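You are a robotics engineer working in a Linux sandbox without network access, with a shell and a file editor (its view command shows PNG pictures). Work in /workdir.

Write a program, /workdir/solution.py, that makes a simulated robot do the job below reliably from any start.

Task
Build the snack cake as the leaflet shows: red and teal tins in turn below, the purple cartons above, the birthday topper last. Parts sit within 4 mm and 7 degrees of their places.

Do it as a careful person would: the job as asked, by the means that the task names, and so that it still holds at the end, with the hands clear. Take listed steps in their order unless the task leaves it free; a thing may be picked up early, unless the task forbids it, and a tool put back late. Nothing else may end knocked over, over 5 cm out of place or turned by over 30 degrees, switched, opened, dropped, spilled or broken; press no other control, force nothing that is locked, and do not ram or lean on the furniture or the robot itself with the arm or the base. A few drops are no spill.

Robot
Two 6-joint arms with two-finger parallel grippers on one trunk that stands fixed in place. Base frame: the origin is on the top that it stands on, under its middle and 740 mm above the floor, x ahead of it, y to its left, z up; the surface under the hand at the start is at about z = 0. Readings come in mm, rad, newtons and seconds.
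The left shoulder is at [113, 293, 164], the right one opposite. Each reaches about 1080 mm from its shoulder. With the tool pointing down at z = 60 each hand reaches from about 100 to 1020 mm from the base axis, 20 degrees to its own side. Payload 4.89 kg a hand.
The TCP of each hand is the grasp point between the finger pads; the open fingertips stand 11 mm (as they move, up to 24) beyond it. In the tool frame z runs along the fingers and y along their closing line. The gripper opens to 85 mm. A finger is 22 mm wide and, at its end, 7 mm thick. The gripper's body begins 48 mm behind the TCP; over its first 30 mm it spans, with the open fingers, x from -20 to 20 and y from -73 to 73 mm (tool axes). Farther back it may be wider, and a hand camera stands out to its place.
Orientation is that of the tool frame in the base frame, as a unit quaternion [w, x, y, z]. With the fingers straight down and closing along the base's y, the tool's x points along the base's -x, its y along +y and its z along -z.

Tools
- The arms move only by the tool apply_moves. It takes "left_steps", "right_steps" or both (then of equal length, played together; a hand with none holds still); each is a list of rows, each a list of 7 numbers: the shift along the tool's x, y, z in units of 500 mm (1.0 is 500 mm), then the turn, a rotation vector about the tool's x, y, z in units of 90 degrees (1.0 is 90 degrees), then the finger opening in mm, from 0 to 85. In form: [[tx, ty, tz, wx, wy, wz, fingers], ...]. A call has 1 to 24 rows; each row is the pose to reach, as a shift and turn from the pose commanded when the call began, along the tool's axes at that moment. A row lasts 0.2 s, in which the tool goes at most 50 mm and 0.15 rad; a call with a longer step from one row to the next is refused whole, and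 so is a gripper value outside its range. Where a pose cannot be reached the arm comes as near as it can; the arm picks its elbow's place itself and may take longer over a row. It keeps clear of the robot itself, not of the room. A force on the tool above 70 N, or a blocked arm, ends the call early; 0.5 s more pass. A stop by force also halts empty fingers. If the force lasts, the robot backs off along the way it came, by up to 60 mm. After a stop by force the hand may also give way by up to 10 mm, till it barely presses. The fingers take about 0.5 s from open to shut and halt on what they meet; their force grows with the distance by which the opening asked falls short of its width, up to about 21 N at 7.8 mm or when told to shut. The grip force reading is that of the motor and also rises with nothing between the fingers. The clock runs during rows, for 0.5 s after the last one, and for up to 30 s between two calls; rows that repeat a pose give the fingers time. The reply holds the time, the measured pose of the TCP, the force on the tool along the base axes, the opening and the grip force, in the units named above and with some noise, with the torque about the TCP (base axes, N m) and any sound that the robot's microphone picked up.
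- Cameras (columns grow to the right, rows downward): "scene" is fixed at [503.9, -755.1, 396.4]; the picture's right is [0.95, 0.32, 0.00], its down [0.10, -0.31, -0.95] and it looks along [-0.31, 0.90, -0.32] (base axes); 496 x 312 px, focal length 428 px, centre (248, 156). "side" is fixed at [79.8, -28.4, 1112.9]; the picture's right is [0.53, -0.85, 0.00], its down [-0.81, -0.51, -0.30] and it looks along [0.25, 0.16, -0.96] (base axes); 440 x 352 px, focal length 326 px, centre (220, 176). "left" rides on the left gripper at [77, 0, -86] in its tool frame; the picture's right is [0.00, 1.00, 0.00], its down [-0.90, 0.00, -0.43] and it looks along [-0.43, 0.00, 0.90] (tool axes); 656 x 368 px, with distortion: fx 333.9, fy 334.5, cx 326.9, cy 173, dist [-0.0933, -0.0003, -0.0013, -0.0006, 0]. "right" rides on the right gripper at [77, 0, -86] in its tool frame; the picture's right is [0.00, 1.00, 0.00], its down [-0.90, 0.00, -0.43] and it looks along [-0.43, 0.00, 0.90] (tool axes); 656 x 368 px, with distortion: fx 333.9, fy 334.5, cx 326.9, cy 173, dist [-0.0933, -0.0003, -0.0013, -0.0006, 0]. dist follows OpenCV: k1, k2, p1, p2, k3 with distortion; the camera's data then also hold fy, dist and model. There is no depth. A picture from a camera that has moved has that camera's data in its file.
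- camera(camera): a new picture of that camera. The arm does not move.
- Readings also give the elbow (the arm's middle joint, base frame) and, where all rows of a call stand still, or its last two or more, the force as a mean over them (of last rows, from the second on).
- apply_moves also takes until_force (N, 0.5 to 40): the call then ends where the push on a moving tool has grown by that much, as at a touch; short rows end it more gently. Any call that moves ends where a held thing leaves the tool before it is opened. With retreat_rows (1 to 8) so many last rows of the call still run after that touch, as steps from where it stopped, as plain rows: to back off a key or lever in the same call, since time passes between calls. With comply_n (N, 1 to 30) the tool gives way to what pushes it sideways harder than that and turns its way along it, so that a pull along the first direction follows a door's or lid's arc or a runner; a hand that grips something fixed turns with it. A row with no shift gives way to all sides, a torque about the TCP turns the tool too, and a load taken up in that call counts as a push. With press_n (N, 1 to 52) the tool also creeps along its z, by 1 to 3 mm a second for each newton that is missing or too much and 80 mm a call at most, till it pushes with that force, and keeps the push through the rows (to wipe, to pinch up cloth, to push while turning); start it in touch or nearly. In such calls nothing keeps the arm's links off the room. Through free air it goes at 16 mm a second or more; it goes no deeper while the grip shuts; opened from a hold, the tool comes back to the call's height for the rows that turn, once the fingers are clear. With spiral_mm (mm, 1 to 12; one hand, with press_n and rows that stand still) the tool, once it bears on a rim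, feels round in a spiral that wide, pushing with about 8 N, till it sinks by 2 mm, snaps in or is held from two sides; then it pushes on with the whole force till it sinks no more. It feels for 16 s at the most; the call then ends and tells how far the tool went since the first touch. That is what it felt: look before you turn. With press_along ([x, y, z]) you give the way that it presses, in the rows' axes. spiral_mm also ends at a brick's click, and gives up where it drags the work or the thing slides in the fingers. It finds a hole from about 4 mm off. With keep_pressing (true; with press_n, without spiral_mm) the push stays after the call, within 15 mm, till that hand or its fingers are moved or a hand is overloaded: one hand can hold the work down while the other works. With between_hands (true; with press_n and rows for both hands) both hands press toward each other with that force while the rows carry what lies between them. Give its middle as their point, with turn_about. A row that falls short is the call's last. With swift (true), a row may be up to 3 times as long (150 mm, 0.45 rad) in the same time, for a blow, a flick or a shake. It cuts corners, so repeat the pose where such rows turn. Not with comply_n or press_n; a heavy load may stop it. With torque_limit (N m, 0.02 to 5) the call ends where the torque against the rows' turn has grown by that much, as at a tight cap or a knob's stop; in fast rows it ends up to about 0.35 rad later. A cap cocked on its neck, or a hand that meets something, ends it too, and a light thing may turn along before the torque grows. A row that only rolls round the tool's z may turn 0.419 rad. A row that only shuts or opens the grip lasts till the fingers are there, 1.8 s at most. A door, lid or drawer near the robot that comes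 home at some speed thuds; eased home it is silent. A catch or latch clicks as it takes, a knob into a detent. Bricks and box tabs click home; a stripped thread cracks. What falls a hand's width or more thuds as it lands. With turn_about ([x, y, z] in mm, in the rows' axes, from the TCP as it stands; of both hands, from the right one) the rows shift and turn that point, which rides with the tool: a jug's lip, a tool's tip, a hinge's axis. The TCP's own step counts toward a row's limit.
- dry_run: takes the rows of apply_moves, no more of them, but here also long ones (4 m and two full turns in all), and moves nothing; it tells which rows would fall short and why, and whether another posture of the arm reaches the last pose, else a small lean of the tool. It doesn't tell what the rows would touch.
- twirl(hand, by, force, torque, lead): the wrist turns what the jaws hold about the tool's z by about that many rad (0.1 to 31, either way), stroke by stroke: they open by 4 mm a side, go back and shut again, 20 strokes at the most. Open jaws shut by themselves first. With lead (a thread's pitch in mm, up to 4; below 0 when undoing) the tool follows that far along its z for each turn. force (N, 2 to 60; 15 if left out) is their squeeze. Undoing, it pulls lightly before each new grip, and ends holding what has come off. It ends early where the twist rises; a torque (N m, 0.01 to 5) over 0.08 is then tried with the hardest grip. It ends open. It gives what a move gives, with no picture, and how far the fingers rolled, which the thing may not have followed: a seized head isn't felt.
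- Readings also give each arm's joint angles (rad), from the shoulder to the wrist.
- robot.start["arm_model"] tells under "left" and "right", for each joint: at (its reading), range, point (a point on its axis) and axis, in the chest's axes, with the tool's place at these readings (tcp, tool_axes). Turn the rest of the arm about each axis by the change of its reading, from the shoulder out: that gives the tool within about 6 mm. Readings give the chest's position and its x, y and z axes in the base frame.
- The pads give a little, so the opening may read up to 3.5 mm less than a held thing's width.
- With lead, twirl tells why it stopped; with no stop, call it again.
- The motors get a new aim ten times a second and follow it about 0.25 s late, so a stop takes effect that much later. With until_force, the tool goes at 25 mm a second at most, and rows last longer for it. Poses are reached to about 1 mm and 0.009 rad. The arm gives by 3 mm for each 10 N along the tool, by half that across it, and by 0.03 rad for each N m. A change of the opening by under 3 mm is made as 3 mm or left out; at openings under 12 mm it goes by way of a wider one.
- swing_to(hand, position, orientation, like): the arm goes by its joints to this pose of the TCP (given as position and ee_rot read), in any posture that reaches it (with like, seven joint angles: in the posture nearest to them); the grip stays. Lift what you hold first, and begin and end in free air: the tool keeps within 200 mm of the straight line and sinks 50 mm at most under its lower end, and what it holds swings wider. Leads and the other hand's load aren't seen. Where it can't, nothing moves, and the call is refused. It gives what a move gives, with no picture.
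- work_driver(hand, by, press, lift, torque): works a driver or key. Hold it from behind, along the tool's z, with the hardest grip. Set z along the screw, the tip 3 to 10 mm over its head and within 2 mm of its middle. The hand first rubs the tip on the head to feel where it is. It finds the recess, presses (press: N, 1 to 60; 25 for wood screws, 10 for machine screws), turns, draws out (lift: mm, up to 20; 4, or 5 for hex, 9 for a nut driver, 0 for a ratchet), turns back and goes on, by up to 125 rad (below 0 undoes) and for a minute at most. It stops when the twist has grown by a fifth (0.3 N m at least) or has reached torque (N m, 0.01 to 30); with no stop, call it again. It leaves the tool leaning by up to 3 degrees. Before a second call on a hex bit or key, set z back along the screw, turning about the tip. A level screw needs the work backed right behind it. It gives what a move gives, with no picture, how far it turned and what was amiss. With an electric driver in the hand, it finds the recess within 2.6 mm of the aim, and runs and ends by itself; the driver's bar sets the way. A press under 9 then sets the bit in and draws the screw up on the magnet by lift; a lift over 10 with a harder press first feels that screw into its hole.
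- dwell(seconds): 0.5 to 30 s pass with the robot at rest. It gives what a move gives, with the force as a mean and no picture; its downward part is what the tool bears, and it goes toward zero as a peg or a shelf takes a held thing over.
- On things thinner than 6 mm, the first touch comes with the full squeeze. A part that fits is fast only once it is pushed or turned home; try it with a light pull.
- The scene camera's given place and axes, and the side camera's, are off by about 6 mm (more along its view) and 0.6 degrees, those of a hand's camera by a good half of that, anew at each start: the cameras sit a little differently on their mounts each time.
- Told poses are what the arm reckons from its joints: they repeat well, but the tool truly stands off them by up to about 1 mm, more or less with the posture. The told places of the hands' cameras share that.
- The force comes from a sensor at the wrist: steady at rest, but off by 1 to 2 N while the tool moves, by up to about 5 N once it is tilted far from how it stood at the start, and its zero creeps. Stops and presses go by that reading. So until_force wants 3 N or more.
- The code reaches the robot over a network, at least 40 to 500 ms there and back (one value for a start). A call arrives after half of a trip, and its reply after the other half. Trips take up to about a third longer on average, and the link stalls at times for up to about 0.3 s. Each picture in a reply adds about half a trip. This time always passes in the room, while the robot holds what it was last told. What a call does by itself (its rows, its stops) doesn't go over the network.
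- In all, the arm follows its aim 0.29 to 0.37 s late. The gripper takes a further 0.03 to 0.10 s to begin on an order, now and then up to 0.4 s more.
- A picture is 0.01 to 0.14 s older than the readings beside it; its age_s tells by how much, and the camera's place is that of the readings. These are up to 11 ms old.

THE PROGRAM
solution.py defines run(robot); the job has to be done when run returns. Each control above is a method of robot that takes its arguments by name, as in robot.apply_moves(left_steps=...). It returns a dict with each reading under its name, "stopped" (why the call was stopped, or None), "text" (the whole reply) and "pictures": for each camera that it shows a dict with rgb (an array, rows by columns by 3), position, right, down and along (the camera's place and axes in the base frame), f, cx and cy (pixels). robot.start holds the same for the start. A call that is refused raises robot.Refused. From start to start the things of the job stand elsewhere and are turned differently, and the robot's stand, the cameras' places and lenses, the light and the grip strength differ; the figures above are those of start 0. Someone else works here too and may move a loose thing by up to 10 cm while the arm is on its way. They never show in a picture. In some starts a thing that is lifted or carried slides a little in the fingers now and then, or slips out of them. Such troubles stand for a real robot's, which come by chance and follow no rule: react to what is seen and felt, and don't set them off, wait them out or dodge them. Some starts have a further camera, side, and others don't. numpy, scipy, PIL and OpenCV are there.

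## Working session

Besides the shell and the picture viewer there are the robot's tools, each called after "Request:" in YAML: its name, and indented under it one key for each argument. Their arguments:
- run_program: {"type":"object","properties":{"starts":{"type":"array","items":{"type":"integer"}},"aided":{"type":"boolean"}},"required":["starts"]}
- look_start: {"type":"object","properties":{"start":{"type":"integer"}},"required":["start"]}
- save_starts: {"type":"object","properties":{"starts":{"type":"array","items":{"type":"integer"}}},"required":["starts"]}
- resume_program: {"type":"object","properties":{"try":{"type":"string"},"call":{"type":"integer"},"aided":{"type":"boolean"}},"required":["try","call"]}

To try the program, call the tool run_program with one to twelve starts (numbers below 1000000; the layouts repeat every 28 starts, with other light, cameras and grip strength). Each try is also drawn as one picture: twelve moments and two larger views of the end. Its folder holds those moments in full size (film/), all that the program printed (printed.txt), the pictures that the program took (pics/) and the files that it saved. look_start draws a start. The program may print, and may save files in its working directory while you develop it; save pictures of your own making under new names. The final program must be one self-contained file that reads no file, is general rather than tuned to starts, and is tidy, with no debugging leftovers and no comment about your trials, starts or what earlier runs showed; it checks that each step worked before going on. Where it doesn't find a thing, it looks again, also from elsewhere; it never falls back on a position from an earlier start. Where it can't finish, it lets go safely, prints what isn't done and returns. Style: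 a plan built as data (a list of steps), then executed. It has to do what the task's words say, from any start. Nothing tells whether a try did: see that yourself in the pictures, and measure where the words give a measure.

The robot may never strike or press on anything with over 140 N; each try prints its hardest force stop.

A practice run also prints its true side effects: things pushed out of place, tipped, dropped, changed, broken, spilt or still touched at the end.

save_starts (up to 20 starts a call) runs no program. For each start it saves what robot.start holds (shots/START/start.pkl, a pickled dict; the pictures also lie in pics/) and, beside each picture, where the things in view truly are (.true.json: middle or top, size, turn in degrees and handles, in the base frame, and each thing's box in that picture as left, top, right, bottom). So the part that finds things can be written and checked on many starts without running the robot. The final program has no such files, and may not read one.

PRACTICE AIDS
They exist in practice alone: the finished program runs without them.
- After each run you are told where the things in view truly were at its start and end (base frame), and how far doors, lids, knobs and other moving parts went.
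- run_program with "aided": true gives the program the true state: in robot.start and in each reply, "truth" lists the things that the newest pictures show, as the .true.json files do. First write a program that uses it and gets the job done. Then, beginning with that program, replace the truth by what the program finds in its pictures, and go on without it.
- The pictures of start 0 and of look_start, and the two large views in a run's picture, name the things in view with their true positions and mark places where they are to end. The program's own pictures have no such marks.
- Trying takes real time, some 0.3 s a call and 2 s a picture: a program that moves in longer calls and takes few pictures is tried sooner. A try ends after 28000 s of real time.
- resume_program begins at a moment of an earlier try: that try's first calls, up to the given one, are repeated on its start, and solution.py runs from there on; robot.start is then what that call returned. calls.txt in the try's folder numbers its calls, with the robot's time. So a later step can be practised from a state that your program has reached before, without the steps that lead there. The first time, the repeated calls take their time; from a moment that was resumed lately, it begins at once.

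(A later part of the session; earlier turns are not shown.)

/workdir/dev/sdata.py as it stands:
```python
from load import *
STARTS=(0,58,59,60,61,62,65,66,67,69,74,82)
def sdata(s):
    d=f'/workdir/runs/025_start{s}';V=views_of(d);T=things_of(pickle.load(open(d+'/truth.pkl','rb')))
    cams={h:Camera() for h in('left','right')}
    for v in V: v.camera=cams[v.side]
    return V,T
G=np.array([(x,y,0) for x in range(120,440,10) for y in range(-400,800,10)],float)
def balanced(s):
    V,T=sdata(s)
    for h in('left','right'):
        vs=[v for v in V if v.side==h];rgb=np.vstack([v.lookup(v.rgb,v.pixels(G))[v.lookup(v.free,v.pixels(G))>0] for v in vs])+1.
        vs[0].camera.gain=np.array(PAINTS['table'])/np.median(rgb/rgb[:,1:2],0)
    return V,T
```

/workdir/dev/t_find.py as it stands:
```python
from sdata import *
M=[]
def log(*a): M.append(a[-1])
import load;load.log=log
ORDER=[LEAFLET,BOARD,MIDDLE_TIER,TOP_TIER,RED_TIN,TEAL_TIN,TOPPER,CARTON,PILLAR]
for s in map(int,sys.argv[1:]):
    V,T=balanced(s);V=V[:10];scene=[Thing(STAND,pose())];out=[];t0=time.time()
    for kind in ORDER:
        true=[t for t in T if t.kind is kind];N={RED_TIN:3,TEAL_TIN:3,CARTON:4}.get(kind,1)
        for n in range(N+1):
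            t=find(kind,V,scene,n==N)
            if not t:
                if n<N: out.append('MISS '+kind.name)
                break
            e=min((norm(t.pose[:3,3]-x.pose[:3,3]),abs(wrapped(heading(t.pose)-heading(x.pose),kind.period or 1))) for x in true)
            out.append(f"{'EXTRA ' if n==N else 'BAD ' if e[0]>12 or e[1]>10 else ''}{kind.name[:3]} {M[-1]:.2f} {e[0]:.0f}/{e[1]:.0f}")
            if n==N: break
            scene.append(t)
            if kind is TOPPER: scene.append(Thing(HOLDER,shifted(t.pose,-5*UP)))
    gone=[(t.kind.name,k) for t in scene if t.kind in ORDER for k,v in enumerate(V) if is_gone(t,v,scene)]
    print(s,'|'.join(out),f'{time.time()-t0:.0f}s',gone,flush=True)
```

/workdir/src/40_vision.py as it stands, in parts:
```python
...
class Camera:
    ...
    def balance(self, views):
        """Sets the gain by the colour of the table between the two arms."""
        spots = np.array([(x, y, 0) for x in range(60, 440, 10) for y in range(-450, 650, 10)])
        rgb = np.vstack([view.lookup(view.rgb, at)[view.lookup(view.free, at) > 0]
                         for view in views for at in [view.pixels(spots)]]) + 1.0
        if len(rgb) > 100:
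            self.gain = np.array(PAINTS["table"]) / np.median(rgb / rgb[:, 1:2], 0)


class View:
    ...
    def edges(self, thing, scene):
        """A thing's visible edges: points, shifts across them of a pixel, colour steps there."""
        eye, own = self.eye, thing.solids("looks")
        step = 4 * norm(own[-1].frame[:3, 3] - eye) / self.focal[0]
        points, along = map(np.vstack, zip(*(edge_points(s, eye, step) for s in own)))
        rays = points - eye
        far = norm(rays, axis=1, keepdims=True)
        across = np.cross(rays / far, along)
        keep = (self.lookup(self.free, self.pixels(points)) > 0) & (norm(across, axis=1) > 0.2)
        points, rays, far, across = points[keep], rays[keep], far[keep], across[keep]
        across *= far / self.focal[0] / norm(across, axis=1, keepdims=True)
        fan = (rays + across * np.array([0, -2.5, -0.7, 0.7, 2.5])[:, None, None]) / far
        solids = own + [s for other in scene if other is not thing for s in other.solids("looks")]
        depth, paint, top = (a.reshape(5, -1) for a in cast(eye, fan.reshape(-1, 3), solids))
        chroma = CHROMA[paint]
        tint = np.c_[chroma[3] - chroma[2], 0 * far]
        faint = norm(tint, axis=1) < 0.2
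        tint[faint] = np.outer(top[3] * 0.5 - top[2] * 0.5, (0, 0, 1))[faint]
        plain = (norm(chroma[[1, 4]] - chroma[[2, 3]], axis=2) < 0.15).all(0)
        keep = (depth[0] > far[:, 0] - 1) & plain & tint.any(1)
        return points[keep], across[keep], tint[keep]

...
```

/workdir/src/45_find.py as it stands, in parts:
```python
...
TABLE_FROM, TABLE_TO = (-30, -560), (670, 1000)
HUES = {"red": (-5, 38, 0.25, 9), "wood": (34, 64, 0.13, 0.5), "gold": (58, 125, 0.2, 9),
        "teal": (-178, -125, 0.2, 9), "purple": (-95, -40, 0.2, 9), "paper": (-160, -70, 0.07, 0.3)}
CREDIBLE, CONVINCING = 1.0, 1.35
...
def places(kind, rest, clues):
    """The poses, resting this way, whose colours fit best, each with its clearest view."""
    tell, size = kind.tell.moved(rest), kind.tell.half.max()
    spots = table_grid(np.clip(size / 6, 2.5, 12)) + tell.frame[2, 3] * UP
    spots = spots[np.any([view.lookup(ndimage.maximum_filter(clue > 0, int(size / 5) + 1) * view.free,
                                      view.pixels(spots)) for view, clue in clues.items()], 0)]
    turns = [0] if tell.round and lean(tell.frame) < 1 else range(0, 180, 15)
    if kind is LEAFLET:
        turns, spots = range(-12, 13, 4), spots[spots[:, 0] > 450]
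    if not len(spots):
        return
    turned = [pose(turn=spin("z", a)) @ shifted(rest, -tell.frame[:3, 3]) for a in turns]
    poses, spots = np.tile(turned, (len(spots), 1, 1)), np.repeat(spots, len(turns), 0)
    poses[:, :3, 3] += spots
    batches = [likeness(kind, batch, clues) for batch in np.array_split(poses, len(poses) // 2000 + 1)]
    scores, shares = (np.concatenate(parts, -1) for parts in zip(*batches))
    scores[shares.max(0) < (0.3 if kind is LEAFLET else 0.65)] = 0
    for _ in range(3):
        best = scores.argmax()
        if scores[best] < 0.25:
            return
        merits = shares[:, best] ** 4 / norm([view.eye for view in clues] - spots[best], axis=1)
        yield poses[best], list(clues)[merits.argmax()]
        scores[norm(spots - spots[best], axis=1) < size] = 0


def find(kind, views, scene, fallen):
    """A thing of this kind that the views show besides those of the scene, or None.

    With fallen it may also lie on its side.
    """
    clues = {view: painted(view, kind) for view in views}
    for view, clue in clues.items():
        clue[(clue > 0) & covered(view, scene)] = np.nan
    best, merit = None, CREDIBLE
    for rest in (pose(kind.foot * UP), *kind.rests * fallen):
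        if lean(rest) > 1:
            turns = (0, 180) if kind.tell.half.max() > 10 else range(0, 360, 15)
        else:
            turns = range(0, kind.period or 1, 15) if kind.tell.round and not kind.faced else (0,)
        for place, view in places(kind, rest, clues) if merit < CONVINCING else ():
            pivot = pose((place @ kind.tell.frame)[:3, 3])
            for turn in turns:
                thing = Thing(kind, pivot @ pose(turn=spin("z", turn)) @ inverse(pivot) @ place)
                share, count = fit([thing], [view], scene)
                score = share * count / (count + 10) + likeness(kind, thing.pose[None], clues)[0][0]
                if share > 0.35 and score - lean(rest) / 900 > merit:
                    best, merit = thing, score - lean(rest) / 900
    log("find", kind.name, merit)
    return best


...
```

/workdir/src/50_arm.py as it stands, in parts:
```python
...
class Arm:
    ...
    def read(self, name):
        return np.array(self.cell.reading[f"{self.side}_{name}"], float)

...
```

View /workdir/dev/o.png

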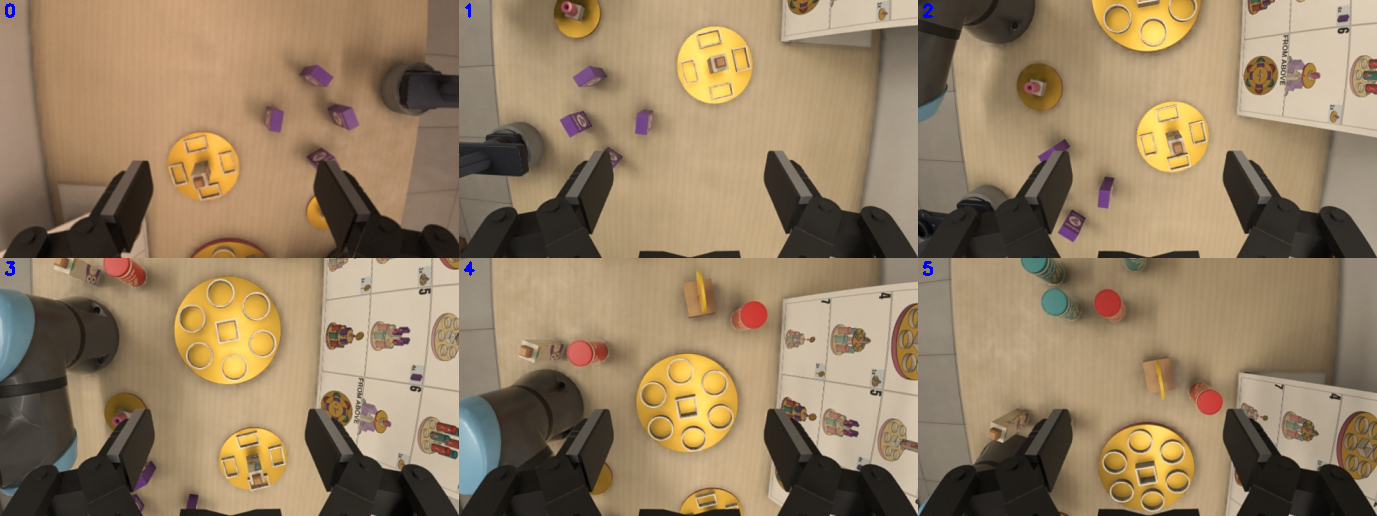

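```bash
cd /workdir; python - <<'E'
s=open('src/40_vision.py').read()
s=s.replace("for x in range(60, 440, 10) for y in range(-450, 650, 10)","for x in range(80, 440, 10) for y in range(-450, 520, 10)")
s=s.replace('''        rays = points - eye
        far = norm(rays, axis=1, keepdims=True)
        across = np.cross(rays / far, along)
''','''        once = np.unique(points.round(2), axis=0, return_index=True)[1]
        points, along = points[once], along[once]
        rays = points - eye
        far = norm(rays, axis=1, keepdims=True)
        across = np.cross(rays / far, along)
''')
open('src/40_vision.py','w').write(s)
s=open('src/45_find.py').read()
s=s.replace('"gold": (58, 125, 0.2, 9)','"gold": (58, 135, 0.15, 9)')
s=s.replace('''each with its clearest view."""''','''each with a clear view of it."""''')
s=s.replace('''        merits = shares[:, best] ** 4 / norm([view.eye for view in clues] - spots[best], axis=1)
        yield poses[best], list(clues)[merits.argmax()]
''','''        merits = shares[:, best] ** 4 / norm([view.eye for view in clues] - spots[best], axis=1)
        for k in np.argsort(-merits)[:2]:
            if merits[k] > 0.3 * merits.max():
                yield poses[best], list(clues)[k]
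''')
s=s.replace('''        for place, view in places(kind, rest, clues) if merit < CONVINCING else ():
''','''        for place, view in places(kind, rest, clues) if merit < CONVINCING else ():
''')
open('src/45_find.py','w').write(s)
s=open('dev/sdata.py').read()
a=s.index("        vs=[v for v in V if v.side==h];rgb");b=s.index("    return V,T",a)
s=s[:a]+"        vs=[v for v in V[:10] if v.side==h];vs[0].camera.balance(vs)\n"+s[b:]
open('dev/sdata.py','w').write(s)
E
cd dev; export OMP_NUM_THREADS=1; (timeout 550 python t_find.py 0 58 59 60 61 62 > a.txt 2>&1 & timeout 550 python t_find.py 65 66 67 69 74 82 > b.txt 2>&1; wait); cat a.txt b.txt | python -c "
import sys,re
for l in sys.stdin:
    p=l.strip().split('|');print(p[0].split()[0],[x for x in p if re.search('MISS|BAD|EXTRA| 1\.0',x)],p[-1][-12:])"
```

```text
0 [] 0 3/0 18s []
58 [] 7 1/0 17s []
59 [] 2 4/0 18s []
60 [] 6 7/1 19s []
61 ['MISS top tier'] 1 1/1 15s []
62 [] 6 6/1 21s []
65 [] 3 5/1 22s []
66 [] 0 1/2 17s []
67 ['tea 1.02 3/0', 'MISS teal tin', 'car 1.07 2/3'] 0 6/0 21s []
69 [] 3 2/1 23s []
74 ['tea 1.06 2/0'] 6 0/1 18s []
82 [] 7 4/1 21s []<string>:4: SyntaxWarning: invalid escape sequence '\.'
```

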